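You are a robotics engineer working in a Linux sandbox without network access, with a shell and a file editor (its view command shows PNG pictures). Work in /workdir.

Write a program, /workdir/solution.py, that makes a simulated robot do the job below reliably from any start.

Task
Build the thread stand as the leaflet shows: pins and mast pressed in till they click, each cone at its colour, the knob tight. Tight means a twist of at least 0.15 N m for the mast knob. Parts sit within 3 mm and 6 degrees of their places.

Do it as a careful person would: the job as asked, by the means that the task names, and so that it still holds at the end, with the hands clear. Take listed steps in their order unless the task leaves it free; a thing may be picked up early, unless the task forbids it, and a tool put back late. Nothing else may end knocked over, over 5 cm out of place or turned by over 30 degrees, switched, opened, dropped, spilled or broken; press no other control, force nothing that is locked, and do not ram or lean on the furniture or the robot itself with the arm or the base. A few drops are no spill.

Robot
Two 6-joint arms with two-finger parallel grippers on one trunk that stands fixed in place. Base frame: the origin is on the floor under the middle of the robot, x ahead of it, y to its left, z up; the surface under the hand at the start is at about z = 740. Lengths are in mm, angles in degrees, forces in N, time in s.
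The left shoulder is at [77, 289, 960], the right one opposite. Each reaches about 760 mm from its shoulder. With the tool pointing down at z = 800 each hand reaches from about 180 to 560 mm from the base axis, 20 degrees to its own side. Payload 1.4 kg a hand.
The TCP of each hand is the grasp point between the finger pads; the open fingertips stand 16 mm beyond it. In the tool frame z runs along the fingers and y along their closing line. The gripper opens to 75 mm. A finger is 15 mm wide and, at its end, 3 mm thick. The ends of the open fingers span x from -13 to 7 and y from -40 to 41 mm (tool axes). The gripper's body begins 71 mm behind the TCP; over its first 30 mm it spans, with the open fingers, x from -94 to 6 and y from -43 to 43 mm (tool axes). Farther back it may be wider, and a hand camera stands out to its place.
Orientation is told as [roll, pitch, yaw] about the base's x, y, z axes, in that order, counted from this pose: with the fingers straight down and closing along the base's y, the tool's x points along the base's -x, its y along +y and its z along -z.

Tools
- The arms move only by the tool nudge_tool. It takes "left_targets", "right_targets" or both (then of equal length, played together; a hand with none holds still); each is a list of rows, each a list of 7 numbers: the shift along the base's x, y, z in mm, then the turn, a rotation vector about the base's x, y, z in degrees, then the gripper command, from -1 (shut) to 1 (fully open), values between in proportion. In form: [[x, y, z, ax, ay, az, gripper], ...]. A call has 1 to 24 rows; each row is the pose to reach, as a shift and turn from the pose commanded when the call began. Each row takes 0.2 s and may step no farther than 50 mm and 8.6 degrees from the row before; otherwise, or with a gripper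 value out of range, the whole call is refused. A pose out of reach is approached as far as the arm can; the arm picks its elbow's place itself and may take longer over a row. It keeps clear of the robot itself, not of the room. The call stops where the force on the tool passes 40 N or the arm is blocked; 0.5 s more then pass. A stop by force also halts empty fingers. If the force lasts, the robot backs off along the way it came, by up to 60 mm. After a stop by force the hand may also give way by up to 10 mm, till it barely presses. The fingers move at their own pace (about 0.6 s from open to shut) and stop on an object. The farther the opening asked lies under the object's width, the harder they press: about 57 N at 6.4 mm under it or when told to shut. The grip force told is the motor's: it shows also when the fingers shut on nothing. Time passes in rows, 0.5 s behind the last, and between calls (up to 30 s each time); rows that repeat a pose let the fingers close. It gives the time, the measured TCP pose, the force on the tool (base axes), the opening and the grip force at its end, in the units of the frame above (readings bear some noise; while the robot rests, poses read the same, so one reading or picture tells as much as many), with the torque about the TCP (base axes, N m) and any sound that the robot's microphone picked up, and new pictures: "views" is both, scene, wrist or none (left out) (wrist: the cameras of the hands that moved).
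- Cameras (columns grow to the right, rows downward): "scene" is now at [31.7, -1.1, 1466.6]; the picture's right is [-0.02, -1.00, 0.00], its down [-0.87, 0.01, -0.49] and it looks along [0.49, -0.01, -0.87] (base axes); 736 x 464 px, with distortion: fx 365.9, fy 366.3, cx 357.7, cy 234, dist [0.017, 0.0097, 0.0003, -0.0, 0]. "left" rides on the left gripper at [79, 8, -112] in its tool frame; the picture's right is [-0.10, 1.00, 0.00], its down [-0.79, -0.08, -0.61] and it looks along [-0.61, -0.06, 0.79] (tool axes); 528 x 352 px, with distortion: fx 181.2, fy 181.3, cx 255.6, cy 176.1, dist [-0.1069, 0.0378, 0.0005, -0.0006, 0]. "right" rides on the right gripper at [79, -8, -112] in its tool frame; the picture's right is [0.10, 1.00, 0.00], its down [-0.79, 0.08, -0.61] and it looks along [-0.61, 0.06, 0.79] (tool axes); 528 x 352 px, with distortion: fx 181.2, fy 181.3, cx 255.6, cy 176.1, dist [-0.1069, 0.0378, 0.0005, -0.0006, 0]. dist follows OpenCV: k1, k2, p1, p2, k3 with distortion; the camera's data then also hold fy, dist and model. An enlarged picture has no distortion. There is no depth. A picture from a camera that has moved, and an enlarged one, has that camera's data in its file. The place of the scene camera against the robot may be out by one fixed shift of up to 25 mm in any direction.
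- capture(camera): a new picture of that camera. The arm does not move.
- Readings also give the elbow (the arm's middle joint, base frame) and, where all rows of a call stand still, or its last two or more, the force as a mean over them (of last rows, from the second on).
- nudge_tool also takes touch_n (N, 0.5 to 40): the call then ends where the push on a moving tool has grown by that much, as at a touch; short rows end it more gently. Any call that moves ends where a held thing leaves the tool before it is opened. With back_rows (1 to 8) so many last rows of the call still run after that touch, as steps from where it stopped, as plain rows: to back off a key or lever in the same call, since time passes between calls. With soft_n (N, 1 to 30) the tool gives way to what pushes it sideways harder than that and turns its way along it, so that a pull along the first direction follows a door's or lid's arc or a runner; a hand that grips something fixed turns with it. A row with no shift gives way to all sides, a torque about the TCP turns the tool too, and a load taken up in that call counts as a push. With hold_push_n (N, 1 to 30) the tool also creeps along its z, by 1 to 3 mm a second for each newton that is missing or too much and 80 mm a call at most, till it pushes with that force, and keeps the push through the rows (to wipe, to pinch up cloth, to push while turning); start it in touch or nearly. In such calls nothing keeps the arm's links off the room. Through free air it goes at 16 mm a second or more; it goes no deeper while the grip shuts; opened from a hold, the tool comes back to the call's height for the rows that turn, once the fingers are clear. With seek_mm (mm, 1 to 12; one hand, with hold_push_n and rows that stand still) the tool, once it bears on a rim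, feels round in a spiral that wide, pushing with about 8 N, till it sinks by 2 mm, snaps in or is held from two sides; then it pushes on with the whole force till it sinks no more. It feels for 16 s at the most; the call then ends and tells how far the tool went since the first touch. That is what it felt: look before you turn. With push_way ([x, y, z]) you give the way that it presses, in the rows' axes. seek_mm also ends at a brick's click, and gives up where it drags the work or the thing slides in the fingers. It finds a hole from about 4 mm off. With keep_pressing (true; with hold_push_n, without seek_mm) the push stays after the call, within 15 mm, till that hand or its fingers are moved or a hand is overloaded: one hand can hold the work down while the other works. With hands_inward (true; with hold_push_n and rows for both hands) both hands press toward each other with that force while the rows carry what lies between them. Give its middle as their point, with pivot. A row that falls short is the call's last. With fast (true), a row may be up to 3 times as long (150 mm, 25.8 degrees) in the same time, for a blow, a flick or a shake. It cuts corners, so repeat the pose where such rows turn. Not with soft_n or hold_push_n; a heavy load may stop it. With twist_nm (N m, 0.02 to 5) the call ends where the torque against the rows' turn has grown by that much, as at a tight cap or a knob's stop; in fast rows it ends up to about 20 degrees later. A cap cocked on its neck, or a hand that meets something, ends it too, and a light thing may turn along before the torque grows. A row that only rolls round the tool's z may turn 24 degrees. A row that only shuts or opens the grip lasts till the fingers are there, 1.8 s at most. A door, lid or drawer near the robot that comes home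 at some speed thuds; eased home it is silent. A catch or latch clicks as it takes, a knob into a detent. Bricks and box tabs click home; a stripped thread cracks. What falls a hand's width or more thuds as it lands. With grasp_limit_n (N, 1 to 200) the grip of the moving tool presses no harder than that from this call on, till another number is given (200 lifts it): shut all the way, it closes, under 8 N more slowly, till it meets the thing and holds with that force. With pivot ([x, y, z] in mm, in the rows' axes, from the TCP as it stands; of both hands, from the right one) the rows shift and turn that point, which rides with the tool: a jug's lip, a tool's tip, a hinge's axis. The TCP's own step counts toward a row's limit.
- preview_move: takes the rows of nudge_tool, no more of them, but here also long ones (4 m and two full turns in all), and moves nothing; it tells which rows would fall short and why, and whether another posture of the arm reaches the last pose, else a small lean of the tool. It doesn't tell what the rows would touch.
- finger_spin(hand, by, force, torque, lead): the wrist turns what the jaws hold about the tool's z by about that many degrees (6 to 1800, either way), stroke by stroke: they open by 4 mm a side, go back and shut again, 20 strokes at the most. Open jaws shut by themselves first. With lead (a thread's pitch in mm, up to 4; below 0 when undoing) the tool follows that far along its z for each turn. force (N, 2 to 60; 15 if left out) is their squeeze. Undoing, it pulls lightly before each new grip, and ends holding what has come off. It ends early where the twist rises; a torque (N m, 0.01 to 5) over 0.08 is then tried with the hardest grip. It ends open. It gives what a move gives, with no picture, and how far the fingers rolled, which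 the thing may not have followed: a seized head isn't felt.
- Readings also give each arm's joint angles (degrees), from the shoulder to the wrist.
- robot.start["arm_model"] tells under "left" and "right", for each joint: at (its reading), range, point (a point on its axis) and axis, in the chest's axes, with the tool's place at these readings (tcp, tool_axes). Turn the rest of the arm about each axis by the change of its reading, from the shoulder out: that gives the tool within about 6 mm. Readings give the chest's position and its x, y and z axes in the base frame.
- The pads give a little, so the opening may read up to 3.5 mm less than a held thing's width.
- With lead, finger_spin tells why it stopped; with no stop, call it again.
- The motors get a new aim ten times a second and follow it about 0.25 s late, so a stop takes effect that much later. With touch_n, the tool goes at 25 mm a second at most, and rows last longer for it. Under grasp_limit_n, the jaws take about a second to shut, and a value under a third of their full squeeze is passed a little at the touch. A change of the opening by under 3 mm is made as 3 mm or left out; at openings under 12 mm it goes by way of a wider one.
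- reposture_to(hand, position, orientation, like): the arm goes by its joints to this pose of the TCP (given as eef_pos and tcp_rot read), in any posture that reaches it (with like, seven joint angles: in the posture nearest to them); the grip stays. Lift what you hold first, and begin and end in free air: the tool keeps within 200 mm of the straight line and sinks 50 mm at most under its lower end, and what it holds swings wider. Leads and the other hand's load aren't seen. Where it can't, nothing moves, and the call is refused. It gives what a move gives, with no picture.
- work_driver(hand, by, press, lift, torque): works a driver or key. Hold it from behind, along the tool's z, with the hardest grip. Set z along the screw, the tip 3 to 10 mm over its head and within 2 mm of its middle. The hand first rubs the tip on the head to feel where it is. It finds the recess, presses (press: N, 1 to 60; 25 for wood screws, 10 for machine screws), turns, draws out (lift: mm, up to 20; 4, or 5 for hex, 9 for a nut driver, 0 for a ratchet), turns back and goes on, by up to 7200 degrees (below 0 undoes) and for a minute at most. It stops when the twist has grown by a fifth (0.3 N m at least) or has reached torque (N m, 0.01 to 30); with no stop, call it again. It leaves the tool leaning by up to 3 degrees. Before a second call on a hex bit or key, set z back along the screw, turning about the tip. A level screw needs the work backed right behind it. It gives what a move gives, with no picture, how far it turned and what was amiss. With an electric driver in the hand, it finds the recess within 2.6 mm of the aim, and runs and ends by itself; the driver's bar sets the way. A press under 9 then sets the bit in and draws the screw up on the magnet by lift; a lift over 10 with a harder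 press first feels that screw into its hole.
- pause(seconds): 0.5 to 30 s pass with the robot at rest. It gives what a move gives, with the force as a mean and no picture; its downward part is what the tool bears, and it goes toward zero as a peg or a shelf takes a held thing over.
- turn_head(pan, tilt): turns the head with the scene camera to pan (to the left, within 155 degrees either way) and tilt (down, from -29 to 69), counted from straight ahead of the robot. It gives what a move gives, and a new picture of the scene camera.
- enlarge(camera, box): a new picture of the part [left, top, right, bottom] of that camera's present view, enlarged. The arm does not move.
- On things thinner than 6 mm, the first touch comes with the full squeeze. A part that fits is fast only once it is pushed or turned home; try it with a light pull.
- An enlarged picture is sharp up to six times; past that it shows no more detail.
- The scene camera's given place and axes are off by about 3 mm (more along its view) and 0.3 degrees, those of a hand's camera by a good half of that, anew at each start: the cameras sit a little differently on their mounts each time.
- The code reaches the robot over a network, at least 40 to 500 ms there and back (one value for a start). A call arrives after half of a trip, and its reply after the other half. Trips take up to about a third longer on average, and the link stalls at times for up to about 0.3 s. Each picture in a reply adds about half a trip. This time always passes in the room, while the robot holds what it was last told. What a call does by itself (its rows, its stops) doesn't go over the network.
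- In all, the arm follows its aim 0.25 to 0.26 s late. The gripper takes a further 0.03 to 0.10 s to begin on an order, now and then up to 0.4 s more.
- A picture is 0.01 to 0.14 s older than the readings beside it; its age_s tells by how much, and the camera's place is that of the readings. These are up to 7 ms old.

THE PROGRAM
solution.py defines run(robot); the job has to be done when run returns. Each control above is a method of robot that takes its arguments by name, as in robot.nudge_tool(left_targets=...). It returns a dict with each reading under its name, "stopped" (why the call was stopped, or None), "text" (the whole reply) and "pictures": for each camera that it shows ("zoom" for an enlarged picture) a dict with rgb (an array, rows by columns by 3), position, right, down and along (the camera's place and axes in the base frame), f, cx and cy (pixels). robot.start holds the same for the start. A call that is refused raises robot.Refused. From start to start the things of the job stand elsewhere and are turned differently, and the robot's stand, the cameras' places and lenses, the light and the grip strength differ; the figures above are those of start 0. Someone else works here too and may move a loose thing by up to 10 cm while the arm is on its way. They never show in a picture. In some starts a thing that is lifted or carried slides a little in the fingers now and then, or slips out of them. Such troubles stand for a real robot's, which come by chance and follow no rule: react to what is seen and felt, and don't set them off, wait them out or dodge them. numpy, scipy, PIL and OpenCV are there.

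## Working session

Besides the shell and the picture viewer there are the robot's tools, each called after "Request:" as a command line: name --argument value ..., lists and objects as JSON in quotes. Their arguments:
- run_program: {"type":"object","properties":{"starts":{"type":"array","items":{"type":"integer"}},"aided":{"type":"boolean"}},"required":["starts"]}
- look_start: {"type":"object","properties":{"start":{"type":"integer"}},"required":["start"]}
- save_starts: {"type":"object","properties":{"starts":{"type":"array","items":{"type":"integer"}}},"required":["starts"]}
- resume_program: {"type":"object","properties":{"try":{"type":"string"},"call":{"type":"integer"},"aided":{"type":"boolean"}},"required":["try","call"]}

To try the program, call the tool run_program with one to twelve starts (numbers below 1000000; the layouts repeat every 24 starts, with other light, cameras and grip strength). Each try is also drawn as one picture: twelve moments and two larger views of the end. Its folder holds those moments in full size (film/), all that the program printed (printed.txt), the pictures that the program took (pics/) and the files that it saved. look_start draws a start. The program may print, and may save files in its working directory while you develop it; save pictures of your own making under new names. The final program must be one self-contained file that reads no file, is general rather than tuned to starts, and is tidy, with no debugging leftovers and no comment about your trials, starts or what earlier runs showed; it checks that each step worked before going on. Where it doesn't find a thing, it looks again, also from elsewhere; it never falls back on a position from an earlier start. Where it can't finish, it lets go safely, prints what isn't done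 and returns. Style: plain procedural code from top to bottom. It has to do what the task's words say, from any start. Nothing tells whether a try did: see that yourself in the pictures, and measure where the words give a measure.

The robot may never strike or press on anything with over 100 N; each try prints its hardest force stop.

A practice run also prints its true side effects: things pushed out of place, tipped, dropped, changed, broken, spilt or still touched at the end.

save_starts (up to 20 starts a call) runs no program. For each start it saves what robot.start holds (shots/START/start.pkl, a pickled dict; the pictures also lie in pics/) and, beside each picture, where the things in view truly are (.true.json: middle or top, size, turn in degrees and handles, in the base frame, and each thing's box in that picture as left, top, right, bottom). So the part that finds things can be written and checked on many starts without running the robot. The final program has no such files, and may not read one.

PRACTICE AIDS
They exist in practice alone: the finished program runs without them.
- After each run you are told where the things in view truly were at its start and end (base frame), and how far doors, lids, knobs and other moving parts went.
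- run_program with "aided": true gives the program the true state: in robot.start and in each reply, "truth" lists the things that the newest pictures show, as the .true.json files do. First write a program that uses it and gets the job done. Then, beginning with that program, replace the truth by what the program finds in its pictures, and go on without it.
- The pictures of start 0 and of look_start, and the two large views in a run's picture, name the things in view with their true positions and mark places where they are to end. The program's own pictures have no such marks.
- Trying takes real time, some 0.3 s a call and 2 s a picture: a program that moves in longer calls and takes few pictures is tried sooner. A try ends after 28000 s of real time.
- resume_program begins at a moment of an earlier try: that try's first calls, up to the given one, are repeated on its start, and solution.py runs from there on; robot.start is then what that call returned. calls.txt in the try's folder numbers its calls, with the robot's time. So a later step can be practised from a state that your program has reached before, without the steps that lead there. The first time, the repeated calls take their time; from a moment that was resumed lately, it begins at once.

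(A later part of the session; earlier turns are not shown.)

```bash
cd /workdir/dev; cat src/30_cameras.py src/40_shapes.py
```

```text
# ---------------------------------------------------------------- cameras and edges

GREY = np.array([.33, .34, .33])


def camera_pose(picture):
    axes = np.stack([picture['right'], picture['down'], picture['along']], 1)
    u, _, v = np.linalg.svd(axes)
    return np.array(picture['position'], float), u @ v


def project(view, points, pose=None):
    place, axes = view['pose'] if pose is None else pose
    local = (np.asarray(points, float) - place) @ axes
    depth = np.maximum(local[..., 2], 1.)
    x, y = local[..., 0] / depth, local[..., 1] / depth
    if 'dist' in view:
        r2 = np.minimum(x * x + y * y, 4.)
        k = 1 + r2 * (view['dist'][0] + r2 * view['dist'][1])
        x, y = k * x, k * y
    return np.stack([view['f'] * x + view['cx'], view.get('fy', view['f']) * y + view['cy']], -1)


def in_view(view, points, border=4):
    height, width = view['rgb'].shape[:2]
    pixels = project(view, points)
    ray = np.asarray(points, float) - view['pose'][0]
    ahead = ray @ view['pose'][1][:, 2] > .4 * np.linalg.norm(ray, axis=-1)
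    return ahead & (pixels >= border).all(-1) & (pixels <= [width - 1 - border, height - 1 - border]).all(-1)


def on_level(view, pixels, height):
    """The points at a height that pixels of an undistorted view show."""
    pixels = np.asarray(pixels, float)
    local = np.concatenate([(pixels - [view['cx'], view['cy']]) / view['f'], np.ones(pixels.shape[:-1] + (1,))], -1)
    rays = local @ view['pose'][1].T
    return view['pose'][0] + rays * ((height - view['pose'][0][2]) / np.minimum(rays[..., 2], -.02))[..., None]


def view_of(picture, camera):
    """A picture with its camera's true pose, as far as that is known."""
    view = dict(picture, camera=camera, cx=picture['cx'] - .5, cy=picture['cy'] - .5,
                image=cv2.GaussianBlur(picture['rgb'].astype(np.float32) / 255, (0, 0), .6))
    if camera == 'scene':
        view['pose'] = displaced(camera_pose(picture), S['head_error'])
    else:
        view['read'] = compose(camera_pose(picture), inverse(S[camera]['told_mount']))
        view['pose'] = compose(true_of(camera, view['read']), S[camera]['mount'])
    view['blocked'] = hand_mask(view)
    return view


def lens_of(camera):
    return S['head'] if camera == 'scene' else S[camera]['lens']


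def enlarged(camera, box=None):
    """A sharp picture of a box of a camera's view, or of all of it."""
    height, width = lens_of(camera)['rgb'].shape[:2]
    left, top, right, bottom = (0, 0, width - 1, height - 1) if box is None else box
    wide = min(max(right - left, (bottom - top) * width / height, width / 6), width - 1)
    high = wide * (height - 1) / (width - 1)
    x = np.clip((left + right - wide) / 2, 0, width - 1 - wide)
    y = np.clip((top + bottom - high) / 2, 0, height - 1 - high)
    reply = S['robot'].enlarge(camera=camera, box=[float(v) for v in (x, y, x + wide, y + high)])
    return view_of(reply['pictures']['zoom'], camera)


def close_up(camera, points, margin=10.):
    """A sharp picture that just shows the points, with a margin in mm round them."""
    lens = lens_of(camera)
    pose = displaced(camera_pose(lens), S['head_error']) if camera == 'scene' else compose(tool(camera), S[camera]['mount'])
    points = np.atleast_2d(points)
    pixels = project(lens, points, pose)
    spare = margin * lens['f'] / np.linalg.norm(points - pose[0], axis=1).min()
    return enlarged(camera, np.r_[pixels.min(0) - spare, pixels.max(0) + spare])


# An edge sample is a row: its point, the way out of the shape, the way along the edge, and the colour
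# step expected on the way out (zeros: any step).

def line_edge(start, end, outward, spacing, step=(0, 0, 0)):
    start, end = np.asarray(start, float), np.asarray(end, float)
    count = max(2, int(length(end - start) / spacing))
    points = start + ((np.arange(count) + .7) / (count + .4))[:, None] * (end - start)
    return np.c_[points, np.tile(np.r_[outward, unit(end - start), step], (count, 1))]


def box_edges(x0, x1, y0, y1, z, spacing, step=(0, 0, 0)):
    return np.vstack([line_edge((x0, y0, z), (x1, y0, z), (0, -1, 0), spacing, step),
                      line_edge((x1, y0, z), (x1, y1, z), (1, 0, 0), spacing, step),
                      line_edge((x1, y1, z), (x0, y1, z), (0, 1, 0), spacing, step),
                      line_edge((x0, y1, z), (x0, y0, z), (-1, 0, 0), spacing, step)])


def ring_edge(centre, radius, count, step=(0, 0, 0)):
    angles = (np.arange(count) + .5) * 2 * np.pi / count
    outward = np.c_[np.cos(angles), np.sin(angles), np.zeros(count)]
    return np.c_[centre + radius * outward, outward, np.cross(UP, outward), np.tile(step, (count, 1))]


def placed(edges, pose):
    place, axes = pose
    return np.c_[edges[:, :3] @ axes.T + place, edges[:, 3:6] @ axes.T, edges[:, 6:9] @ axes.T, edges[:, 9:]]


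def edge_normals(view, edges, pose=None):
    pixels = project(view, edges[:, :3], pose)
    along = project(view, edges[:, :3] + .05 * edges[:, 6:9], pose) - pixels
    outward = project(view, edges[:, :3] + .05 * edges[:, 3:6], pose) - pixels
    normals = np.c_[along[:, 1], -along[:, 0]] / np.maximum(np.linalg.norm(along, axis=1), 1e-9)[:, None]
    return pixels, normals * np.where((normals * outward).sum(1) < 0, -1, 1)[:, None]


def find_edges(view, edges, reach, pose=None):
    """Looks across each edge sample, by up to reach pixels: the pixels found, their normals, which were."""
    pixels, normals = edge_normals(view, edges, pose)
    offsets = np.arange(-np.ceil(reach) - 2, np.ceil(reach) + 2.1, .5)
    spots = (pixels[:, None] + offsets[:, None] * normals[:, None]).astype(np.float32)
    colours = cv2.remap(view['image'], spots[..., 0], spots[..., 1], cv2.INTER_LINEAR, borderMode=cv2.BORDER_REPLICATE)
    slopes = 2 * gaussian_filter1d(colours, max(1.6, reach / 5), axis=1, order=1)
    signed = edges[:, 9:].any(1)[:, None]
    strength = np.where(signed, (slopes * edges[:, None, 9:]).sum(2), .6 * np.linalg.norm(slopes, axis=2))
    before, here, after = strength[:, 3:-5], strength[:, 4:-4], strength[:, 5:-3]
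    score = np.where((here >= before) & (here > after) & (here > .008), np.sqrt(np.abs(here)), 0)
    best = (score * np.exp(-.5 * (offsets[4:-4] / reach) ** 2)).argmax(1)
    rows = np.arange(len(edges))
    a, b, c = before[rows, best], here[rows, best], after[rows, best]
    offset = offsets[4:-4][best] + np.clip(.25 * (a - c) / np.minimum(a - 2 * b + c, -1e-9), -.5, .5)
    return pixels + offset[:, None] * normals, normals, score[rows, best] > 0


def fit_edges(scenes, prior, reaches, start=None):
    """Fits numbers with a prior spread (a covariance) to edges in pictures.

    scenes(x) lists (view, edges, camera pose); the reaches are pixels of the sharpest view.  Returns the numbers,
    what the pictures alone tell of them (an information matrix), and the share and the number of the samples
    that lie on an edge.
    """
    stiffness = np.linalg.inv(prior)
    x = np.zeros(len(prior)) if start is None else np.array(start, float)
    told, good = 0 * prior, np.zeros(0, bool)
    for reach in reaches:
        shown = [scene for scene in scenes(x) if len(scene[1])]
        if not shown:
            break
        sizes = [view['f'] / np.linalg.norm(edges[:, :3] - pose[0], axis=1).min() for view, edges, pose in shown]
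        found = [find_edges(view, edges, max(1.5, reach * size / max(sizes)), pose)
                 for (view, edges, pose), size in zip(shown, sizes)]
        pixels, normals, seen = (np.concatenate(part) for part in zip(*found))

        def misses(numbers):
            drawn = np.vstack([project(view, edges[:, :3], pose) for view, edges, pose in scenes(numbers)])
            return ((drawn - pixels) * normals).sum(1)

        miss, slope = jacobian(misses, x)
        scale = max(.35, reach / 4)
        step = np.zeros(len(x))
        for _ in range(6):
            weight = seen / (1 + ((miss + slope @ step) / scale) ** 2) / (2.5 * scale) ** 2
            told = slope.T * weight @ slope
            step = -np.linalg.solve(told + stiffness, slope.T * weight @ miss + stiffness @ x)
        x = x + step
        good = seen & (np.abs(miss + slope @ step) < 1.)
    return x, told, float(good.mean()) if len(good) else 0., int(good.sum())


# ---------------------------------------------------------------- shapes

# A thing is a dict with its kind and its pose: the middle of its foot, and its axes with z along it.
# It is made of pieces, each from one height to another: round with two radii, or square with two half sides.
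SHAPES = {
    'pin': (('round', 0, 2.5, 2.8, 4), ('round', 2.5, 74, 4, 4), ('round', 74, 82, 4, 1.5)),
    'disc': (('round', 0, 4.8, 24.8, 24.8),),
    'holder': (('round', 0, 9.5, 12.5, 12.5), ('round', 9.5, 30.2, 12.5, 9.5)),
    'cone': (('round', 0, 75.5, 24.2, 17.2), ('round', 75.5, 86, 9, 8.5)),
    'mast': (('square', 0, 1.5, 3.7, 5.7), ('square', 1.5, 160.3, 5, 7), ('square', 160.3, 165, 4, 4),
             ('round', 165, 176.5, 3, 3)),
    'bar': (('square', 0, 8, 9, 138),),
    'knob': (('round', 0, 6, 7, 7), ('round', 6, 16.3, 12.7, 12.7), ('round', 16.3, 19.3, 11.5, 7.9)),
    'base': (('square', 0, 18, 45.5, 158),),
    'rack': (('square', 0, 20.4, 14, 82),),
    'block': (('square', 0, 23, 18, 20),),
    'pedestal': (('round', 0, 7, 20, 20),),
    'cleats': (('square', 0, 10, 54, 166),),
    'mat': (('square', 0, 11, 174, 374),),
    'leaflet': (('square', 0, 302, 1, 212),),
    'plate': (('square', 0, 150, 150, 415),),
    'shoulder': (('round', 0, 130, 80, 80),),
}

# The mouths of the holes in a thing: at which height, how far along y, and their radius.
MOUTHS = {
    'disc': ((0, 0, 4.8), (4.8, 0, 4.8)),
    'holder': ((0, 0, 4.4), (30.2, 0, 4.4)),
    'cone': ((0, 0, 14), (86, 0, 6.8)),
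    'bar': tuple((z, y, 3.6) for z in (0, 8) for y in PIN_HOLES),
    'knob': ((0, 0, 3.2),),
}


def distance_to(thing, points):
    """How far points lie outside a thing (inside: below zero)."""
    local = (points - thing['pose'][0]) @ thing['pose'][1]
    x, y, z = np.abs(local[..., 0]), np.abs(local[..., 1]), local[..., 2]
    distance = np.inf
    for form, low, high, a, b in SHAPES[thing['kind']]:
        if form == 'round':
            across = np.hypot(x, y) - np.interp(z, (low, high), (a, b))
        else:
            across = np.hypot(np.maximum(x - a, 0), np.maximum(y - b, 0)) + np.minimum(np.maximum(x - a, y - b), 0)
        along = np.maximum(low - z, z - high)
        outside = np.hypot(np.maximum(across, 0), np.maximum(along, 0))
        distance = np.minimum(distance, outside + np.minimum(np.maximum(across, along), 0))
    return distance


def height_of(kind):
    return SHAPES[kind][-1][2]


def is_round(kind):
    return SHAPES[kind][0][0] == 'round'


@functools.cache
def hull_points(kind):
    """Points all over the outside of a thing, in its own axes."""
    points = []
    for form, low, high, a, b in SHAPES[kind]:
        for share in np.linspace(0, 1, 2 + int((high - low) / 25)):
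            z = low + share * (high - low)
            if form == 'round':
                points += list(ring_edge(z * UP, a + share * (b - a), 16 if a > 5 else 8)[:, :3])
            else:
                points += [(x, y, z) for x in (-a, a) for y in np.linspace(-b, b, 2 + int(b / 10))]
    return np.array(points, float)


@functools.cache
def size_of(kind):
    """The radius of a ball that holds a thing."""
    return float(np.linalg.norm(hull_points(kind) - height_of(kind) / 2 * UP, axis=1).max())


def hull_of(thing):
    return hull_points(thing['kind']) @ thing['pose'][1].T + thing['pose'][0]


def point_of(thing, height):
    return thing['pose'][0] + thing['pose'][1][:, 2] * height


def middle_of(thing):
    return point_of(thing, height_of(thing['kind']) / 2)


def outline(thing, eye, spacing):
    """The edges of a thing that show from a place, in its own axes."""
    kind, eye = thing['kind'], (eye - thing['pose'][0]) @ thing['pose'][1]
    edges = []
    for form, low, high, a, b in SHAPES[kind]:
        if form == 'square':
            edges += [box_edges(-a, a, -b, b, z, spacing) for z in (low, high)]
            edges += [line_edge((x, y, low), (x, y, high), (x, y, 0), spacing) for x in (-a, a) for y in (-b, b)]
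            continue
        edges += [ring_edge(z * UP, radius, 4 + int(6.3 * radius / spacing)) for z, radius in ((low, a), (high, b))
                  if kind in ('cone', 'knob') or z in (0, height_of(kind))]
        facing = (a + (b - a) / (high - low) * (eye[2] - low)) / max(length(eye[:2]), 1e-6)
        for side in (-1, 1) if abs(facing) < 1 else ():
            out = about_z(heading(eye) + side * np.degrees(np.arccos(facing)))[:, 0]
            edges.append(line_edge(a * out + low * UP, b * out + high * UP, out, spacing))
    edges += [ring_edge(np.array([0, y, z]), radius, 4 + int(6.3 * radius / spacing)) for z, y, radius in MOUTHS.get(kind, ())]
    edges = np.vstack(edges)
    rays = eye - edges[:, :3]
    steps = 2 * size_of(kind) * .65 ** np.arange(12)[:, None] / np.linalg.norm(rays, axis=1)[:, None, None]
    depth = distance_to(dict(kind=kind, pose=(np.zeros(3), EYE3)), edges[:, None, :3] + steps * rays[:, None])
    return edges[depth.min(1) > -.12]


# A finger's sections from its tip back: z, the least x and the thickness (tool axes).
FINGER = np.array([(16, -9, 3), (0, -18, 7), (-20, -30, 14), (-42, -48, 24), (-60, -56, 26)], float)

# A finger's outline as its hand's camera sees it: lines from point to point, and the way out along y.
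FINGER_OUTLINE = (((4.8, 3.8, 14.8), (4.8, 7.9, -8.2), 1), ((4.8, 9.5, -13.2), (4.8, 15.8, -28.2), 1),
                  ((4.8, 0, 14.8), (-5.7, 0, 14.8), -1), ((-5.7, 0, 14.8), (-25.3, 0, -10.2), -1))

# Boxes round the gripper's body, the wrist and the hand's camera: from and to along the tool's x, y and z.
HAND_BOXES = (((-94, 6), (-55, 55), (-115, -60)), ((-90, 2), (-48, 48), (-240, -115)),
              ((0, 105), (-32, 32), (-145, -90)))


def finger_points(width):
    """Points all over the two fingers, in the tool's axes."""
    points = []
    for z in (16, 8, 0, -10, -20, -31, -42, -52, -60):
        low, thick = (np.interp(-z, -FINGER[:, 0], FINGER[:, k]) for k in (1, 2))
        points += [(x, y + width / 2, z) for x in np.linspace(low, 5, 2 + int(-low / 15)) for y in (0, thick)]
    return np.array(points), np.array(points) * [1, -1, 1]


def hand_balls(hand):
    """Balls (x, y, z, radius) in the tool's axes that cover the shut hand, and how each goes along as it opens."""
    lens, axes = S[hand]['mount']
    camera = lens - 11 * axes[:, 2]
    body = [(x, y, -73, 12) for x in (-84, -64, -44, -24, -4) for y in (-42, -14, 14, 42)]
    body += [(-44, 0, -112, 32), (-44, 0, -150, 34), (-44, 0, -185, 45), (-85, 0, -105, 18), (*camera, 19)]
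    body += [(x, camera[1], -124, 10) for x in (5, 25, 45, 65)]
    fingers = finger_points(0)
    balls = np.vstack([np.c_[np.vstack(fingers), np.zeros(2 * len(fingers[0]))], body])
    return balls, np.r_[np.repeat([.5, -.5], len(fingers[0])), np.zeros(len(body))]


def forearm_points(hand, poses):
    """Points along the forearm, the wrist and the motor that stands out from it, for a stack of the tool's poses."""
    first, second, third, fourth = np.radians(joints_for(hand, poses)[0].T[:4])
    pitch = second + third + fourth
    slopes = np.stack([second, second + third - np.radians(FOREARM_BEND), pitch, pitch - np.pi / 2], 1)
    links = [(UPPER_ARM, FOREARM * share, 0, 0) for share in (.4, .6, .8, 1)]
    links = np.array(links + [(UPPER_ARM, FOREARM, WRIST, 0), (UPPER_ARM, FOREARM, WRIST - 10, 55)]).T
    out, azimuth = 20 + np.sin(slopes) @ links, side_of(hand) * first[:, None]
    points = np.stack([out * np.cos(azimuth), out * np.sin(azimuth), np.cos(slopes) @ links], -1)
    return points + shoulder(hand) + S[hand]['errors'][6:9]


def gaps(points, radii, things, far=40.):
    """For each row of balls, the least gap to any of the things, up to far."""
    least = np.full(len(points), float(far))
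    low, high = points.min(1) - radii.max() - far, points.max(1) + radii.max() + far
    for thing in things:
        hull = hull_of(thing)
        rows = np.flatnonzero((low < hull.max(0)).all(1) & (high > hull.min(0)).all(1))
        offsets = np.abs(points[rows] - (hull.max(0) + hull.min(0)) / 2) - np.ptp(hull, axis=0) / 2
        row, column = np.nonzero(np.maximum(np.maximum(offsets[..., 0], offsets[..., 1]), offsets[..., 2]) < radii + far)
        np.minimum.at(least, rows[row], distance_to(thing, points[rows[row], column]) - radii[column])
    return least


def arm_points(hand, poses, widths):
    """The balls of a hand and its forearm in the room, for a stack of poses: their middles and their radii."""
    balls, spread = hand_balls(hand)
    points = balls[:, :3] @ np.swapaxes(poses[1], 1, 2) + poses[0][:, None]
    points += spread[:, None] * (np.reshape(widths, (-1, 1)) * poses[1][:, :, 1])[:, None]
    forearm = forearm_points(hand, poses)
    return np.concatenate([points, forearm], 1), np.r_[balls[:, 3], np.full(forearm.shape[1], 40.)]


def standing_things(without=()):
    held = [S[hand]['holds'] for hand in HANDS]
    return [thing for thing in S['fixed'] + S['parts']
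            if thing['pose'] is not None and not any(thing is t for t in (*without, *held))]


def held_pose(hand, tool_pose=None):
    return compose(tool(hand) if tool_pose is None else tool_pose, S[hand]['holds']['in_hand'])


def bulk(hand, poses):
    """The balls of a hand, its forearm and its load, for a stack of poses: their middles and their radii."""
    points, radii = arm_points(hand, poses, max(opening(hand), 37.5 * (S[hand]['grip'] + 1)))
    held = S[hand]['holds']
    if held is None:
        return points, radii
    load = hull_of(dict(held, pose=held['in_hand'])) @ np.swapaxes(poses[1], 1, 2) + poses[0][:, None]
    return np.concatenate([points, load], 1), np.r_[radii, np.zeros(load.shape[1])]


def hand_mask(view):
    """Marks the pixels that a hand covers: the camera's own, or for the head camera one that holds a thing."""
    mask = np.zeros(view['rgb'].shape[:2], np.uint8)
    for hand in HANDS:
        own = view['camera'] == hand
        if own or (view['camera'] == 'scene' and S[hand]['holds'] is not None):
            eye = S[hand]['mount'] if own else compose(inverse(tool(hand)), view['pose'])
            boxes = [list(itertools.product(*box)) for box in HAND_BOXES[:1 if own else 3]]
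            for piece in (*finger_points(opening(hand)), *boxes):
                corners = np.clip(project(view, piece, eye), -9000, 9000)
                cv2.fillConvexPoly(mask, cv2.convexHull(corners.astype(np.int32)), 1)
            mask = cv2.dilate(mask, np.ones((int(4 * view['f'] / length(eye[0])) | 1,) * 2, np.uint8))
    return mask


def hidden(view, points, without=()):
    """Which points other things or a hand hide in a view."""
    eye = view['pose'][0]
    rays = eye - points
    far = np.linalg.norm(rays, axis=1)
    rays = rays / far[:, None]
    things = [thing for thing in standing_things(without) if thing['kind'] in (*RESTS, 'base')]
    things += [dict(kind=S[hand]['holds']['kind'], pose=held_pose(hand)) for hand in HANDS
               if S[hand]['holds'] is not None and not any(S[hand]['holds'] is t for t in without)]
    covered = np.zeros(len(points), bool)
    for thing in things:
        size = size_of(thing['kind'])
        closest = ((middle_of(thing) - points) * rays).sum(1)
        near = np.linalg.norm(points + closest[:, None] * rays - middle_of(thing), axis=1) < size + 2
        if near.any():
            steps = np.clip(closest[near, None] + np.arange(-size, size + 3, 3.), 4, far[near, None])
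            gaps = distance_to(thing, points[near, None] + steps[..., None] * rays[near, None]).min(1)
            covered[near] |= gaps < (-.5 if thing['kind'] in ('base', 'disc') else 1.)
    u, v = np.clip(project(view, points), 0, np.array(view['blocked'].shape[::-1]) - 1).astype(int).T
    return covered | (view['blocked'][v, u] > 0)


def visible(view, edges, without=()):
    keep = in_view(view, edges[:, :3])
    keep[keep] = ~hidden(view, edges[keep, :3], without)
    return keep
```

```bash
cd /workdir/dev; cat src/60_parts.py; cat mock.py; cat src/05_dev.py
```

```text
# ---------------------------------------------------------------- finding the parts

# Hue, saturation and brightness, each from .. to, where the mat counts as a grey of .25.
TINTS = {
    'yellow': ((38, 62, .68, 1, .15, 9), (42, 62, .45, 1, .15, 9)), 'green': ((90, 150, .24, 1, .1, 9),),
    'red': ((-18, 13, .4, 1, .12, 9),), 'blue': ((200, 240, .24, 1, .12, 9),),
    'knob': ((12, 33, .66, 1, .22, 9), (8, 24, .8, 1, .1, 9), (12, 38, .66, 1, .6, 9),
             (12, 33, .6, 1, .6, 9), (12, 29, .5, 1, .4, 9)),
    'bar': ((138, 195, .11, .5, .1, 9),), 'disc': ((-40, 320, 0, .17, .37, .72),),
    'holder': ((-40, 320, 0, .27, .31, 9),), 'pin': ((-40, 320, 0, .62, .08, .75),),
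    'mast': ((-40, 320, 0, .62, .08, .75),), 'rack': ((26, 46, .3, .75, .16, 9),),
    'block': ((26, 46, .3, .75, .16, 9),), 'leaflet': ((-40, 320, 0, .22, .42, 9),),
}

# The ways in which a thing can rest, as turns from upright.
STANDING, HEADSTAND = (0, 0, 0), (180, 0, 0)
RESTS = {
    'pin': (STANDING, (0, 90, 0)), 'disc': (STANDING,), 'holder': (STANDING, (0, 98.2, 0), HEADSTAND),
    'cone': (STANDING, (0, 95.3, 0)), 'mast': (STANDING, (0, 90, 0), (69.28, 69.28, 69.28)), 'bar': (STANDING,),
    'knob': (STANDING, HEADSTAND, (0, 90, 0)), 'rack': (STANDING,), 'block': (STANDING,),
    'leaflet': ((0, 30, 0),),
}
STEEL = ('pin', 'mast')
FIXTURES = ('leaflet', 'rack', 'block')
PEDESTAL, SOCKET = 8., 12.
FAIR = .42  # the least share of a thing's outline that lies on edges where it truly is


def tint_of(thing):
    return thing.get('colour', thing['kind'])


def on_mat(points, margin=0.):
    x, y, _ = np.moveaxis((points - S['base'][0]) @ S['base'][1], -1, 0)
    return (np.abs(x + 70.15) < 174.15 - margin) & (np.abs(y) < 374 - margin)


def ground(points, width=0.):
    """The height of what a thing of that half width would rest on at points: the base, the mat or the table."""
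    x, y, _ = np.moveaxis((points - S['base'][0]) @ S['base'][1], -1, 0)
    on_deck = (np.abs(x + 9.5) < 45.5) & (np.abs(y) < 158)
    return np.where(on_deck, DECK, np.where(on_mat(points, -width), MAT, TABLE))


def fixture(kind):
    return next(thing for thing in S['fixed'] if thing['kind'] == kind)


def resting_pose(kind, axes, spot):
    """The pose of a thing with its middle over a spot and its lowest point as high as that."""
    middle = axes[:, 2] * height_of(kind) / 2
    return spot - [middle[0], middle[1], (hull_points(kind) @ axes[2]).min()], axes


def is_upright(thing):
    return thing['pose'][1][2, 2] > .9


def sample(image, view, points):
    pixels = project(view, points).astype(np.float32).reshape(-1, points.shape[-2], 2)
    values = [cv2.remap(image, pixels[k:k + 30000], None, cv2.INTER_LINEAR) for k in range(0, len(pixels), 30000)]
    return np.concatenate(values).reshape(points.shape[:-1] + image.shape[2:])


def balance(view):
    """Takes the mat's colour as this camera's grey."""
    spots = np.array([on_base(x, y, MAT - DECK)[0] for x in range(-230, 100, 15) for y in range(-360, 361, 15)])
    spots = spots[in_view(view, spots)]
    spots = spots[~hidden(view, spots)]
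    if len(spots) > 60:
        S['grey'][view['camera']] = np.median(sample(view['image'], view, spots), 0)


def tint_map(view, tint):
    if 'hsv' not in view:
        view['even'] = (view['image'] * .25 / S['grey'][view['camera']]).astype(np.float32)
        view['hsv'] = cv2.cvtColor(view['even'], cv2.COLOR_RGB2HSV)
        view['hsv'][..., 0] = (view['hsv'][..., 0] + 40) % 360 - 40
    masks = [cv2.inRange(view['hsv'], np.float32(limits[::2]), np.float32(limits[1::2])) for limits in TINTS[tint]]
    return (np.max(masks, 0) > 0).astype(np.float32)


def silhouette(thing, eye, count):
    """Points round a thing as it shows from a place, the way out of it at each, and which lie on a cone's card."""
    points = hull_of(thing)
    sight = unit(middle_of(thing) - eye)
    local = (points - eye) @ swing(-UP, sight)
    flat = -1000 * local[:, :2] / local[:, 2:]
    ring = cv2.convexHull(flat.astype(np.float32), returnPoints=False).ravel()
    ring = np.r_[ring, ring[0]]
    way = np.r_[0, np.cumsum(np.linalg.norm(np.diff(flat[ring], axis=0), axis=1))]
    at = np.interp((np.arange(count) + .5) / count * way[-1], way, np.arange(len(ring)))
    start, end = points[ring[at.astype(int)]], points[ring[at.astype(int) + 1]]
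    rim = start + (at % 1)[:, None] * (end - start)
    out = np.cross(end - start, sight)
    out *= (np.sign(((rim - middle_of(thing)) * out).sum(1)) / np.linalg.norm(out, axis=1))[:, None]
    heights = (rim - thing['pose'][0]) @ thing['pose'][1][:, 2]
    return rim, out, (thing['kind'] == 'cone') & ((heights < 3) | (heights > 76.5))


def likeness(view, tinted, kind, rim, out, card, step):
    """How well each point of a silhouette fits: the thing's tint inside, and something else outside."""
    inner, outer = sample(tinted, view, rim - 1.3 * step * out), sample(tinted, view, rim + step * out)
    change = sample(view['even'], view, rim - step * out) - sample(view['even'], view, rim + step * out)
    edge = np.minimum(np.linalg.norm(change, axis=-1) / .12, 1)
    if kind in STEEL:
        return inner * edge
    return np.where(card, edge * (1 - outer) * inner.mean(-1, keepdims=True) ** .5,
                    inner * (.2 + .5 * edge + .3 * (1 - outer)))


def ends_agree(view, thing):
    """Whether the end that a cone or the knob shows looks as it should: that tells which way it stands."""
    eye = (view['pose'][0] - thing['pose'][0]) @ thing['pose'][1]
    top, height = eye[2] > 0, height_of(thing['kind'])

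    def ring(image, z, radius):
        return sample(image, view, placed(ring_edge(z * UP, radius, 12), thing['pose'])[:, :3]).mean()

    if thing['kind'] not in ('cone', 'knob') or abs(unit(eye)[2]) < .25:
        return 1.
    if thing['kind'] == 'knob':
        return float(top == (ring(view['image'], height * top, 1) > .75 * ring(view['image'], height * top, 5.5)))
    tinted = tint_map(view, tint_of(thing))
    shares = (ring(tinted, 75.5, 14), 1 - ring(tinted, height, 3)) if top else (1 - ring(tinted, 0, 18), 1 - ring(tinted, 0, 7))
    return float(np.minimum(1.6 * np.array(shares), 1).mean())


def evidence(view, thing):
    """How well a view bears a thing's pose out, from 0 to 1; None where too little of it shows."""
    rim, out, card = silhouette(thing, view['pose'][0], 60)
    keep = in_view(view, rim, 3)
    keep[keep] = ~hidden(view, rim[keep] - 1.5 * out[keep], [thing])
    if keep.sum() < 16:
        return None
    step = max(1.2, 1.3 * length(middle_of(thing) - view['pose'][0]) / view['f'])
    tinted = tint_map(view, tint_of(thing))
    return float(likeness(view, tinted, thing['kind'], rim[keep], out[keep], card[keep], step).mean())


def fit_thing(thing, views, spread, reach, frame=None, plays=()):
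    """Fits a thing's pose to views; plays are the covariances of the cameras' places, if these are not exact.

    The spread is that of its place and turn, in the room's axes or in a frame; reach is that of the search in mm.
    Returns the pose and the share of its outline that lies on edges.
    """
    kind, pose = thing['kind'], thing['pose']
    (middle, axes), axis = frame or (middle_of(thing), EYE3), pose[1][:, 2]
    scale = min(length(middle_of(thing) - view['pose'][0]) / view['f'] for view in views)

    def outcome(x):
        angles = axes @ x[3:6]
        turned = turn(angles - (angles @ axis) * axis * is_round(kind))
        return middle + axes @ x[:3] + turned @ (pose[0] - middle), turned @ pose[1]

    def scenes(x):
        shifts = np.r_[x[6:], 0, 0, 0].reshape(-1, 3)
        return [(view, placed(edges, outcome(x)), shifted(view['pose'], shift))
                for view, edges, shift in zip(views, models, shifts)]

    prior = block_diag(np.diag(np.square(spread)), *plays)
    x, share = None, 0.
    for reaches in (np.geomspace(max(reach / scale, 2.5), 2.5, 5), (2.5, 1.5)):
        now = thing if x is None else dict(thing, pose=outcome(x))
        models = [outline(now, view['pose'][0], max(1.5, 2 * scale, size_of(kind) / 20)) for view in views]
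        models = [edges[visible(view, placed(edges, now['pose']), [thing])] for view, edges in zip(views, models)]
        x, _, share, _ = fit_edges(scenes, prior, reaches, x)
    return outcome(x), share


def contrasts(view, points, across):
    """How plainly a view shows an edge at points, from 0 to 1; middling where it does not show them."""
    inner, outer = sample(view['image'], view, points - across), sample(view['image'], view, points + across)
    contrast = np.linalg.norm(inner - outer, axis=-1) / (.04 + .1 * np.linalg.norm(inner + outer, axis=-1))
    shown = in_view(view, points) & (sample(view['blocked'], view, points) == 0)
    return np.where(shown, np.minimum(contrast, 1), .4)


def edge_scores(view, thing, slides):
    """How well a thing's outline lies on edges of a view, for each of many shifts."""
    edges = placed(outline(thing, view['pose'][0], max(2.5, size_of(thing['kind']) / 15)), thing['pose'])
    across = edge_normals(view, edges)[1] @ view['pose'][1][:, :2].T
    return contrasts(view, edges[:, :3] + slides[:, None], across).mean(1)


def foot_score(view, thing):
    """How plainly a view shows a pin or the mast to end at its foot and not above it, from 0 to 1."""
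    rim, out, _ = silhouette(thing, view['pose'][0], 240)
    axis = thing['pose'][1][:, 2]
    foot = out @ axis < .75 * (out @ axis).min()
    if not in_view(view, rim[foot]).all() or thing['pose'][0][2] < ground(thing['pose'][0]):
        return 0.
    if hidden(view, rim[foot], [thing]).mean() > .5:
        return .85
    heights = np.r_[0, np.arange(5, 18, 1.5)]
    steps = np.median(contrasts(view, rim[foot] + heights[:, None, None] * axis, out[foot]), 1)
    return min(2.5 * steps[0], 1.) * min(1.5 - steps[1:].max(), 1.)


def refit(thing, views, plays, starts, slides, spread, frame=None):
    """Fits a thing that may be well off its pose, from the best of some starts with all of the slides.

    Takes the fit on as its pose if enough of its outline lies on edges of the first view; returns that share.
    A pin or mast in a hand, whose frame is then given, has to show its foot, as its long sides fit anywhere.
    """
    before, hull = thing['pose'], hull_of(thing)

    def drawback(poses):
        moved = hull_points(thing['kind'])[::3] @ poses[1].T + poses[0][..., None, :] - hull[::3]
        moved = np.linalg.norm(moved, axis=-1).mean(-1)
        return .1 * np.tanh(moved / 5) + .003 * moved

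    def credit(pose):
        return foot_score(views[0], dict(thing, pose=pose)) if frame and thing['kind'] in STEEL else 1.

    trials = []
    for start in starts:
        scores = sum(weight * edge_scores(view, dict(thing, pose=start), slides) for view, weight in zip(views, (.75, .25)))
        scores = scores * credit(start) - drawback(shifted(start, slides))
        for _ in slides[:3]:
            best = slides[scores.argmax()]
            trials.append((scores.max(), shifted(start, best)))
            scores[np.linalg.norm(slides - best, axis=1) < 3.5] = -1
    fits = []
    for thing['pose'] in [before] + [pose for _, pose in sorted(trials, key=lambda trial: -trial[0])[:5]]:
        fits.append(fit_thing(thing, views, spread, 2.5, frame, plays))
    note('refit', fits, before, [credit(fit[0]) for fit in fits])  #DEV
    thing['pose'] = max(fits, key=lambda fit: fit[1] * credit(fit[0]) - drawback(fit[0]))[0]
    share = fit_thing(thing, views[:1], (.4, .4, .4, .2, .2, .2), 0, None, plays[:1])[1] * credit(thing['pose'])
    if share < FAIR:
        thing['pose'] = before
    return share


def resting_spread(thing, shift):
    turns = not (is_round(thing['kind']) and abs(thing['pose'][1][2, 2]) > .9)
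    return np.array([shift, shift, .2, .3, .3, 60 * shift / size_of(thing['kind']) if turns else .1])


def unexplained(view, thing):
    """Marks the pixels that show neither the leaflet nor one of the other parts."""
    mask = np.ones(view['rgb'].shape[:2], np.float32)
    for known in standing_things([thing]):
        if known['kind'] in (*HOLDS, 'leaflet') and in_view(view, hull_of(known), -200).all():
            cv2.fillConvexPoly(mask, cv2.convexHull(project(view, hull_of(known)).round().astype(np.int32)), 0)
    return mask


def resting_axes(kind, rest):
    if kind == 'leaflet':
        yaws = np.arange(-24, 25, 2.)
    elif kind in FIXTURES or (kind != 'bar' and rest in (STANDING, HEADSTAND)):
        yaws = [0.]
    else:
        yaws = np.arange(0, 180 if kind == 'bar' else 360, min(250 / size_of(kind), 15))
    return [S['base'][1] @ about_z(yaw) @ turn(rest) for yaw in yaws]


def sockets(kind):
    """Where the foot of a pin or of the mast can be while it stands: in its holder or in the base."""
    stand = fixture('rack' if kind == 'pin' else 'block')['pose']
    spots = [on_base(0, y, z)[0] for y in (PIN_HOLES if kind == 'pin' else (0,)) for z in (-SOCKET, 5 - SOCKET)]
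    if stand is not None:
        spots += [stand[0] + y * stand[1][:, 1] for y in (np.arange(-75, 76) if kind == 'pin' else (0,))]
    return np.array(spots)


def candidates(view, thing, rests, lift):
    """The likeliest poses of a thing in a view, best first and well apart."""
    kind, eye = thing['kind'], view['pose'][0]
    pace = 7. if kind == 'leaflet' else 2.5
    free = unexplained(view, thing)
    tinted = tint_map(view, tint_of(thing)) * free
    blur = 1.2 * pace * view['f'] / length(S['base'][0] - eye)
    near = cv2.GaussianBlur(tinted, (0, 0), blur) + .2 * cv2.GaussianBlur(1 - free, (0, 0), blur)
    if kind in STEEL:
        detail = np.abs(view['even'] - cv2.GaussianBlur(view['even'], (0, 0), blur)).sum(2)
        near *= cv2.GaussianBlur(detail, (0, 0), blur) > .03
    x, y = np.meshgrid(np.arange(-340, 300, pace), np.arange(-560, 560, pace))
    grid = np.stack([x.ravel(), y.ravel(), 0 * x.ravel()], 1) @ S['base'][1].T + S['base'][0]
    found = []
    for rest in rests:
        overhang = 0. if rest in (STANDING, HEADSTAND) else .8 * SHAPES[kind][0][3]
        grid[:, 2] = TABLE if kind == 'leaflet' else ground(grid, overhang) + lift * on_mat(grid)
        spots = grid[grid[:, 2] == MAT] if kind in ('rack', 'block') else grid
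        if kind in STEEL and rest == STANDING:
            spots = sockets(kind)
        else:
            middle = middle_of(dict(kind=kind, pose=resting_pose(kind, turn(rest), np.zeros(3))))
            spots = spots[sample(near, view, (spots + middle)[:, None])[:, 0] > .25]
        spots = spots[in_view(view, spots + [0, 0, 10])]
        cells = spots[:, 0] // 110 * 100 + spots[:, 1] // 110
        for cell in np.unique(cells):
            here = spots[cells == cell]
            for axes in resting_axes(kind, rest):
                rim, out, card = silhouette(dict(kind=kind, pose=resting_pose(kind, axes, here.mean(0))), eye, 36)
                rims = rim + (here - here.mean(0))[:, None]
                shown = sample(free, view, rims - pace * out)
                scores = (likeness(view, tinted, kind, rims, out, card, .8 * pace) * shown).sum(1) / (.7 * shown + .3).sum(1)
                for _ in range(3 if kind == 'pin' else 1):
                    best = scores.argmax()
                    found.append((scores[best], rest, resting_pose(kind, axes, here[best])))
                    scores[np.linalg.norm(here - here[best], axis=1) < 20] = 0
    chosen = []
    for score, rest, pose in sorted(found, key=lambda entry: -entry[0]):
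        if score > .3 and not any(rest == r and length(pose[0] - p[0]) < 15 for r, p in chosen):
            chosen.append((rest, pose))
    return [pose for _, pose in chosen[:6]]


def score_fit(view, thing, spread, reach):
    """Fits a thing to a view; returns how sure the find is, from 0 to about 1, and the share that lies on edges."""
    thing['pose'], share = fit_thing(thing, [view], spread, reach)
    seen = evidence(view, thing) or 0
    if seen and thing['kind'] not in STEEL:
        seen = max(seen, share - .25)
    return seen + .4 * (share - .8) - .4 * (1 - ends_agree(view, thing)), share


def search(view, thing, rests, lift):
    """Looks for a thing all over a view; returns how sure the find is.

    A part that fits badly as it would rest on a level may lean on the edge of something.
    """
    kind, best = thing['kind'], (0., None)
    for thing['pose'] in candidates(view, thing, rests, lift):
        fixed = kind in FIXTURES or (kind in STEEL and is_upright(thing))
        play = 8. if kind == 'leaflet' else .6 if kind in STEEL and fixed else 3.
        score, share = score_fit(view, thing, resting_spread(thing, play), 1.4 * play + 1)
        found = [(score, thing['pose'])]
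        if not fixed and .3 < score and share < .55:
            level = thing['pose']
            for step in ((0, 0, 0, 0, 0, 0), *(np.r_[0, 0, 4, way * np.cross(UP, level[1][:, 2])] for way in (-7, 7))):
                thing['pose'] = displaced(level, np.array(step, float))
                found.append((score_fit(view, thing, (3, 3, 3, 6, 6, 6), 6.)[0] - .08, thing['pose']))
        note('candidate', thing, found, share)  #DEV
        best = max([best] + [entry for entry in found if entry[0] > .5], key=lambda entry: entry[0])
    thing['pose'] = best[1]
    return best[0]
"""perfect-kinematics mock: exercises planning and motion code without pictures"""
import p1, off
from p1 import *
G=off.__dict__; YAW=[]; TW=[]
class Mock:
    Refused=Exception
    def __init__(s): s.cmd={h:reading(h) for h in HANDS}; s.r=dict(S['reading']); s.rows=0; s.calls=0; s.low=99
    def nudge_tool(s,views=None,**kw):
        h='left' if 'left_targets' in kw else 'right'; rows=np.array(kw[h+'_targets']); assert 1<=len(rows)<=24
        prev=s.cmd[h]
        for row in rows:
            p=displaced(s.cmd[h],row[:6]); d=difference(p,prev); assert length(d[:3])<=50 and length(d[3:])<=8.6,d; prev=p
            m=reach_margin(h,p)
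            if m<-5 and m<s.low: s.low=m; print('    out of reach',h,p[0],m,joints_for(h,p))
        s.cmd[h]=p; R=p[1]@DOWN; s.rows+=len(rows); s.calls+=1
        s.r[h+'_eef_pos']=p[0]; s.r[h+'_tcp_rot']=np.degrees([np.arctan2(R[2,1],R[2,2]),-np.arcsin(R[2,0]),np.arctan2(R[1,0],R[0,0])])
        w=37.5*(rows[-1][6]+1); s.r[h+'_gripper_width']=w if w>0 else S['w']-1
        s.r.update(stopped=None,text='heard: snap' if S[h]['holds'] and S[h]['holds']['kind'] in STEEL and held_pose(h,p)[0][2]<759 else ''); return dict(s.r)
def nt(what,*a):
    if what=='travel' and (a[3]<0 or V): print('    travel',*a)
    if what=='say' and a[0] in('TROUBLE','replan'): print('   ',*a)
    if what=='plan': S['w']=a[0]['width']; print('  ',tint_of(a[0]['thing']),desc(a[0]),end='\n' if V else '')
def sv(kind):
    for h in HANDS: park(h)
def hunt_(t): raise Trouble('hunt '+t['kind'])
G.update(find_mount=lambda *a:None,note=nt,locate=lambda h,l=False:dict(located=True),measure_held=lambda h,l=False:True,sight=lambda *a:None,bar_turn=lambda:YAW.pop() if YAW else 0,knob_height=lambda:0,twist=lambda h:(TW.append(1),.5*(len(TW)>40))[1],balance=lambda v:S['grey'].update(left=1,right=1),close_up=lambda *a:None,fit_thing=lambda t,*a:(t['pose'],1),evidence=lambda *a:1,survey=sv,hunt=hunt_,JOINT_PLAY=np.zeros(6))
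V='v' in sys.argv
if __name__=='__main__':
  for n in [int(a) for a in sys.argv[1:] if a!='v']:
    world(n); S.update(grey={},heard=''); S['robot']=m=Mock(); print('==',n); t0=time.time()
    for t in S['parts']: t.update(score=1,view=None)
    for h in HANDS: park(h); calibrate(h)
    try:
        assemble('pin',[(None,on_base(0,y,-12)) for y in PIN_HOLES])
        assemble('disc',[(None,on_base(0,y,0)) for y in PIN_HOLES[::-1]])
        assemble('holder',[(None,on_base(0,y,4.8)) for y in PIN_HOLES])
        assemble('cone',[(c,on_base(0,y,4.8)) for c,y in zip(S['labels'],PIN_HOLES)][::-1])
        assemble('mast',[(None,on_base(0,0,-12))]); assemble('bar',[(None,on_base(0,0,148.3))]); YAW[:]=[0,0,0,-5,-5,0,5]; TW.clear(); S['w']=25; fasten_knob()
    except Trouble as e: print('TROUBLE',e)
    print('\n  rows',m.rows,'calls',m.calls,'cpu',round(time.time()-t0))
import pickle, time
import numpy as np, cv2
np.set_printoptions(precision=1, suppress=True, linewidth=220)
LOGF = []
def log(*a):
    if not LOGF: LOGF.append(open('log.txt', 'w'))
    t = S.get('reading', {}).get('time', 0)
    print(f'[{S.get("calls",0)} {t:.0f}s]', *[round(float(x), 2) if isinstance(x, (float, np.floating)) else x for x in a], file=LOGF[0], flush=True)
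def dump(name, view, *edge_sets):
    im = np.ascontiguousarray(view['rgb'][:, :, ::-1])
    for k, e in enumerate(edge_sets):
        if len(e):
            for p in project(view, e[:, :3]): cv2.circle(im, tuple(np.round(np.clip(p,-999,9999)).astype(int)), 1 if k else 0, [(255, 0, 255), (0, 255, 0), (0, 0, 255)][k % 3], -1)
    cv2.imwrite(f'{S.get("calls",0):04d}_{name}.jpg', im, [1, 88])
def drawn(thing, view, pose=None):
    t = thing if pose is None else dict(thing, pose=pose)
    e = placed(outline(t, view['pose'][0], 3), t['pose']); return e[visible(view, e, [thing])]
def pack(v):
    if v is None: return None
    if 'jpg' not in v: v['jpg'] = cv2.imencode('.jpg', v['rgb'], [1, 96])[1]
    if 'blocked' in v and 'png' not in v: v['png'] = cv2.imencode('.png', v['blocked'])[1]
    return {k: x for k, x in v.items() if k not in ('image', 'hsv', 'even', 'rgb', 'blocked')}
def unpack(v):
    if v is None: return None
    v = dict(v); v['rgb'] = cv2.imdecode(v['jpg'], 1); v['image'] = cv2.GaussianBlur(v['rgb'].astype(np.float32) / 255, (0, 0), .6)
    v['blocked'] = cv2.imdecode(v['png'], 0) if 'png' in v else hand_mask(v) if v.get('camera') in HANDS and not isinstance(S[v['camera']]['holds'], int) else np.zeros(v['rgb'].shape[:2], np.uint8)
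    return v
def keep(name, view, **more):
    ix = lambda t: next((i for i, p in enumerate(S['parts']) if p is t), None)
    light = lambda t: {k: (pack(x) if k == 'view' else x) for k, x in t.items()}
    st = {k: S[k] for k in S if k not in ('robot', 'truth', 'second')}
    st['fixed'] = [light(t) for t in S['fixed']]; st['parts'] = [light(t) for t in S['parts']]; st['head'] = pack(S['head'])
    st['reading'] = {k: x for k, x in S['reading'].items() if k not in ('pictures', 'arm_model')}
    for h in HANDS: st[h] = dict(S[h], holds=ix(S[h]['holds']), lens=pack(S[h]['lens']))
    if 'thing' in more: more['thing'] = ix(more['thing'])
    if 'second' in more: more['second'] = pack(more['second'])
    pickle.dump(dict(S=st, view=pack(view), **more), open(f'{S.get("calls",0):04d}_{name}.pkl', 'wb'))
def restore(data, robot=None):
    d = pickle.load(open(data, 'rb')) if isinstance(data, str) else pickle.loads(data); S.clear(); S.update(d['S']); S['head'] = unpack(S['head'])
    for t in S['fixed'] + S['parts']:
        t['view'] = unpack(t.get('view'))
        for k, x in dict(last_seen=None, missed_at=None, handled=False, home=False, done=False, failures=[], hunts=0, bumped=False).items(): t.setdefault(k, x)
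    for h in HANDS: S[h]['lens'] = unpack(S[h]['lens']); S[h]['holds'] = None if S[h]['holds'] is None else S['parts'][S[h]['holds']]
    S['second'] = unpack(d.get('second'))
    if robot is not None: S['robot'] = Spy(robot)
    return unpack(d['view']), (S['parts'][d['thing']] if d.get('thing') is not None else None)
def note(what, *a):
    if what in ('settle', 'travel', 'say'): log(what, *a)
    if what == 'locate':
        view, edges, spread, x, share, count = a
        log('locate', view['camera'], 'WIDE' if spread > 1 else '', x, share, count)
    if what == 'located' and not a[0]['located']: log('locate FAILED'); dump('nolocate', a[0], marks_in(a[0]))
    if what == 'before':
        name, thing, views = a; S['was'] = thing['pose']
        keep(name, views[0], thing=thing, **({'second': views[1]} if name == 'held' and len(views) > 1 else {}))
    if what == 'after':
        name, thing, views, share, hand = a; t = inverse(tool(hand)) if name == 'held' else (np.zeros(3), EYE3)
        log(name, tint_of(thing), difference(compose(t, thing['pose']), compose(t, S['was'])), share, 'ev', evidence(views[0], thing), 'w', opening(hand))
        for k, view in enumerate(views[:1 + (name == 'held')]): dump(name + 'H' * k, view, drawn(thing, view, S['was']), drawn(thing, view))
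    if what == 'state': state(*a)
    if what == 'look':
        hand, thing = a
        if thing['kind'] in STEEL: p = held_pose(hand); v = close_up(hand, p[0], 30); dump('gauge', v, drawn(thing, v, p))
    if what == 'press':
        hand, force, goal, give = a; r = S['reading']; q = read_angles(hand)
        state(hand, f'press {force}', goal)
        _, J = jacobian(lambda x: difference(forward(hand, x), forward(hand, q)), q)
        tau = np.degrees(J[:3].T @ r[hand + '_force']) / 1000 + J[3:].T @ r[hand + '_ft_torque']
        log('   lead', joints(hand, S[hand]['command'])[0] - q, 'tau', tau, 'off', q - joints_for(hand, goal)[0])
    if what == 'plan':
        m = a[0]; h = m['hand']
        one = lambda t: f"tilt {np.degrees(np.arccos(-t[1][2,2])):.0f} margin {reach_margin(h,t):.0f} J {joints_for(h,t)[0].round()}"
        log('==== PLAN', tint_of(m['thing']), h, m['cost'], 'from', (m['thing']['pose'][0] - S['base'][0]).round(), 'up' if is_upright(m['thing']) else 'LYING', 'to', (m['place'][0] - S['base'][0]).round(), 'last' if m['last'] else 'VIA', 'grip', compose(inverse(m['thing']['pose']), m['take'])[0], one(m['take']), '>', one(m['give']), f'cpu {time.process_time():.0f}')
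    if what == 'found':
        thing, view, score = a; log('found', tint_of(thing), score, *([(thing['pose'][0] - S['base'][0]).round(), thing['pose'][1][:, 2]] if thing['pose'] else []))
    if what == 'view':
        name, view, things = a; dump(name, view, *[np.vstack([drawn(t, view) for t in things if t['pose'] is not None] + [np.zeros((0, 12))])]); keep(name, view)
class Spy:
    def __init__(s, robot): s.r = robot; s.start = robot.start; s.Refused = robot.Refused
    def __getattr__(s, name):
        def call(**kw):
            S['calls'] = S.get('calls', 0) + 1
            r = getattr(s.r, name)(**kw)
            if name == 'nudge_tool':
                with open('trace.pkl', 'ab') as f: pickle.dump((S['calls'], kw, {k: x for k, x in r.items() if k not in ('pictures', 'text', 'truth')}, {h: (S[h]['command'], S[h]['shoulder']) for h in HANDS}), f)
            if 'truth' in r: S['truth'] = r['truth']
            known = ('time', 'left_', 'right_', 'chest', 'head', 'left joints', 'right joints')
            extra = [l for l in r['text'].split('\n') if not l.startswith(known)]
            if name != 'enlarge' and (extra or r['stopped']): log('  SAYS', name, r['stopped'], '|', ' | '.join(l for l in extra if not r['stopped'] or r['stopped'] not in l))
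            return r
        return call
def state(hand, tag='', goal=None):
    r = S['reading']; t = tool(hand)
    log(tag, hand, 'at', t[0], 'miss' if goal else '', difference(t, goal) if goal else '', 'F', r[hand + '_force'], 'T', r[hand + '_ft_torque'], 'w', r[hand + '_gripper_width'], 'g', r[hand + '_grip_force'])
```

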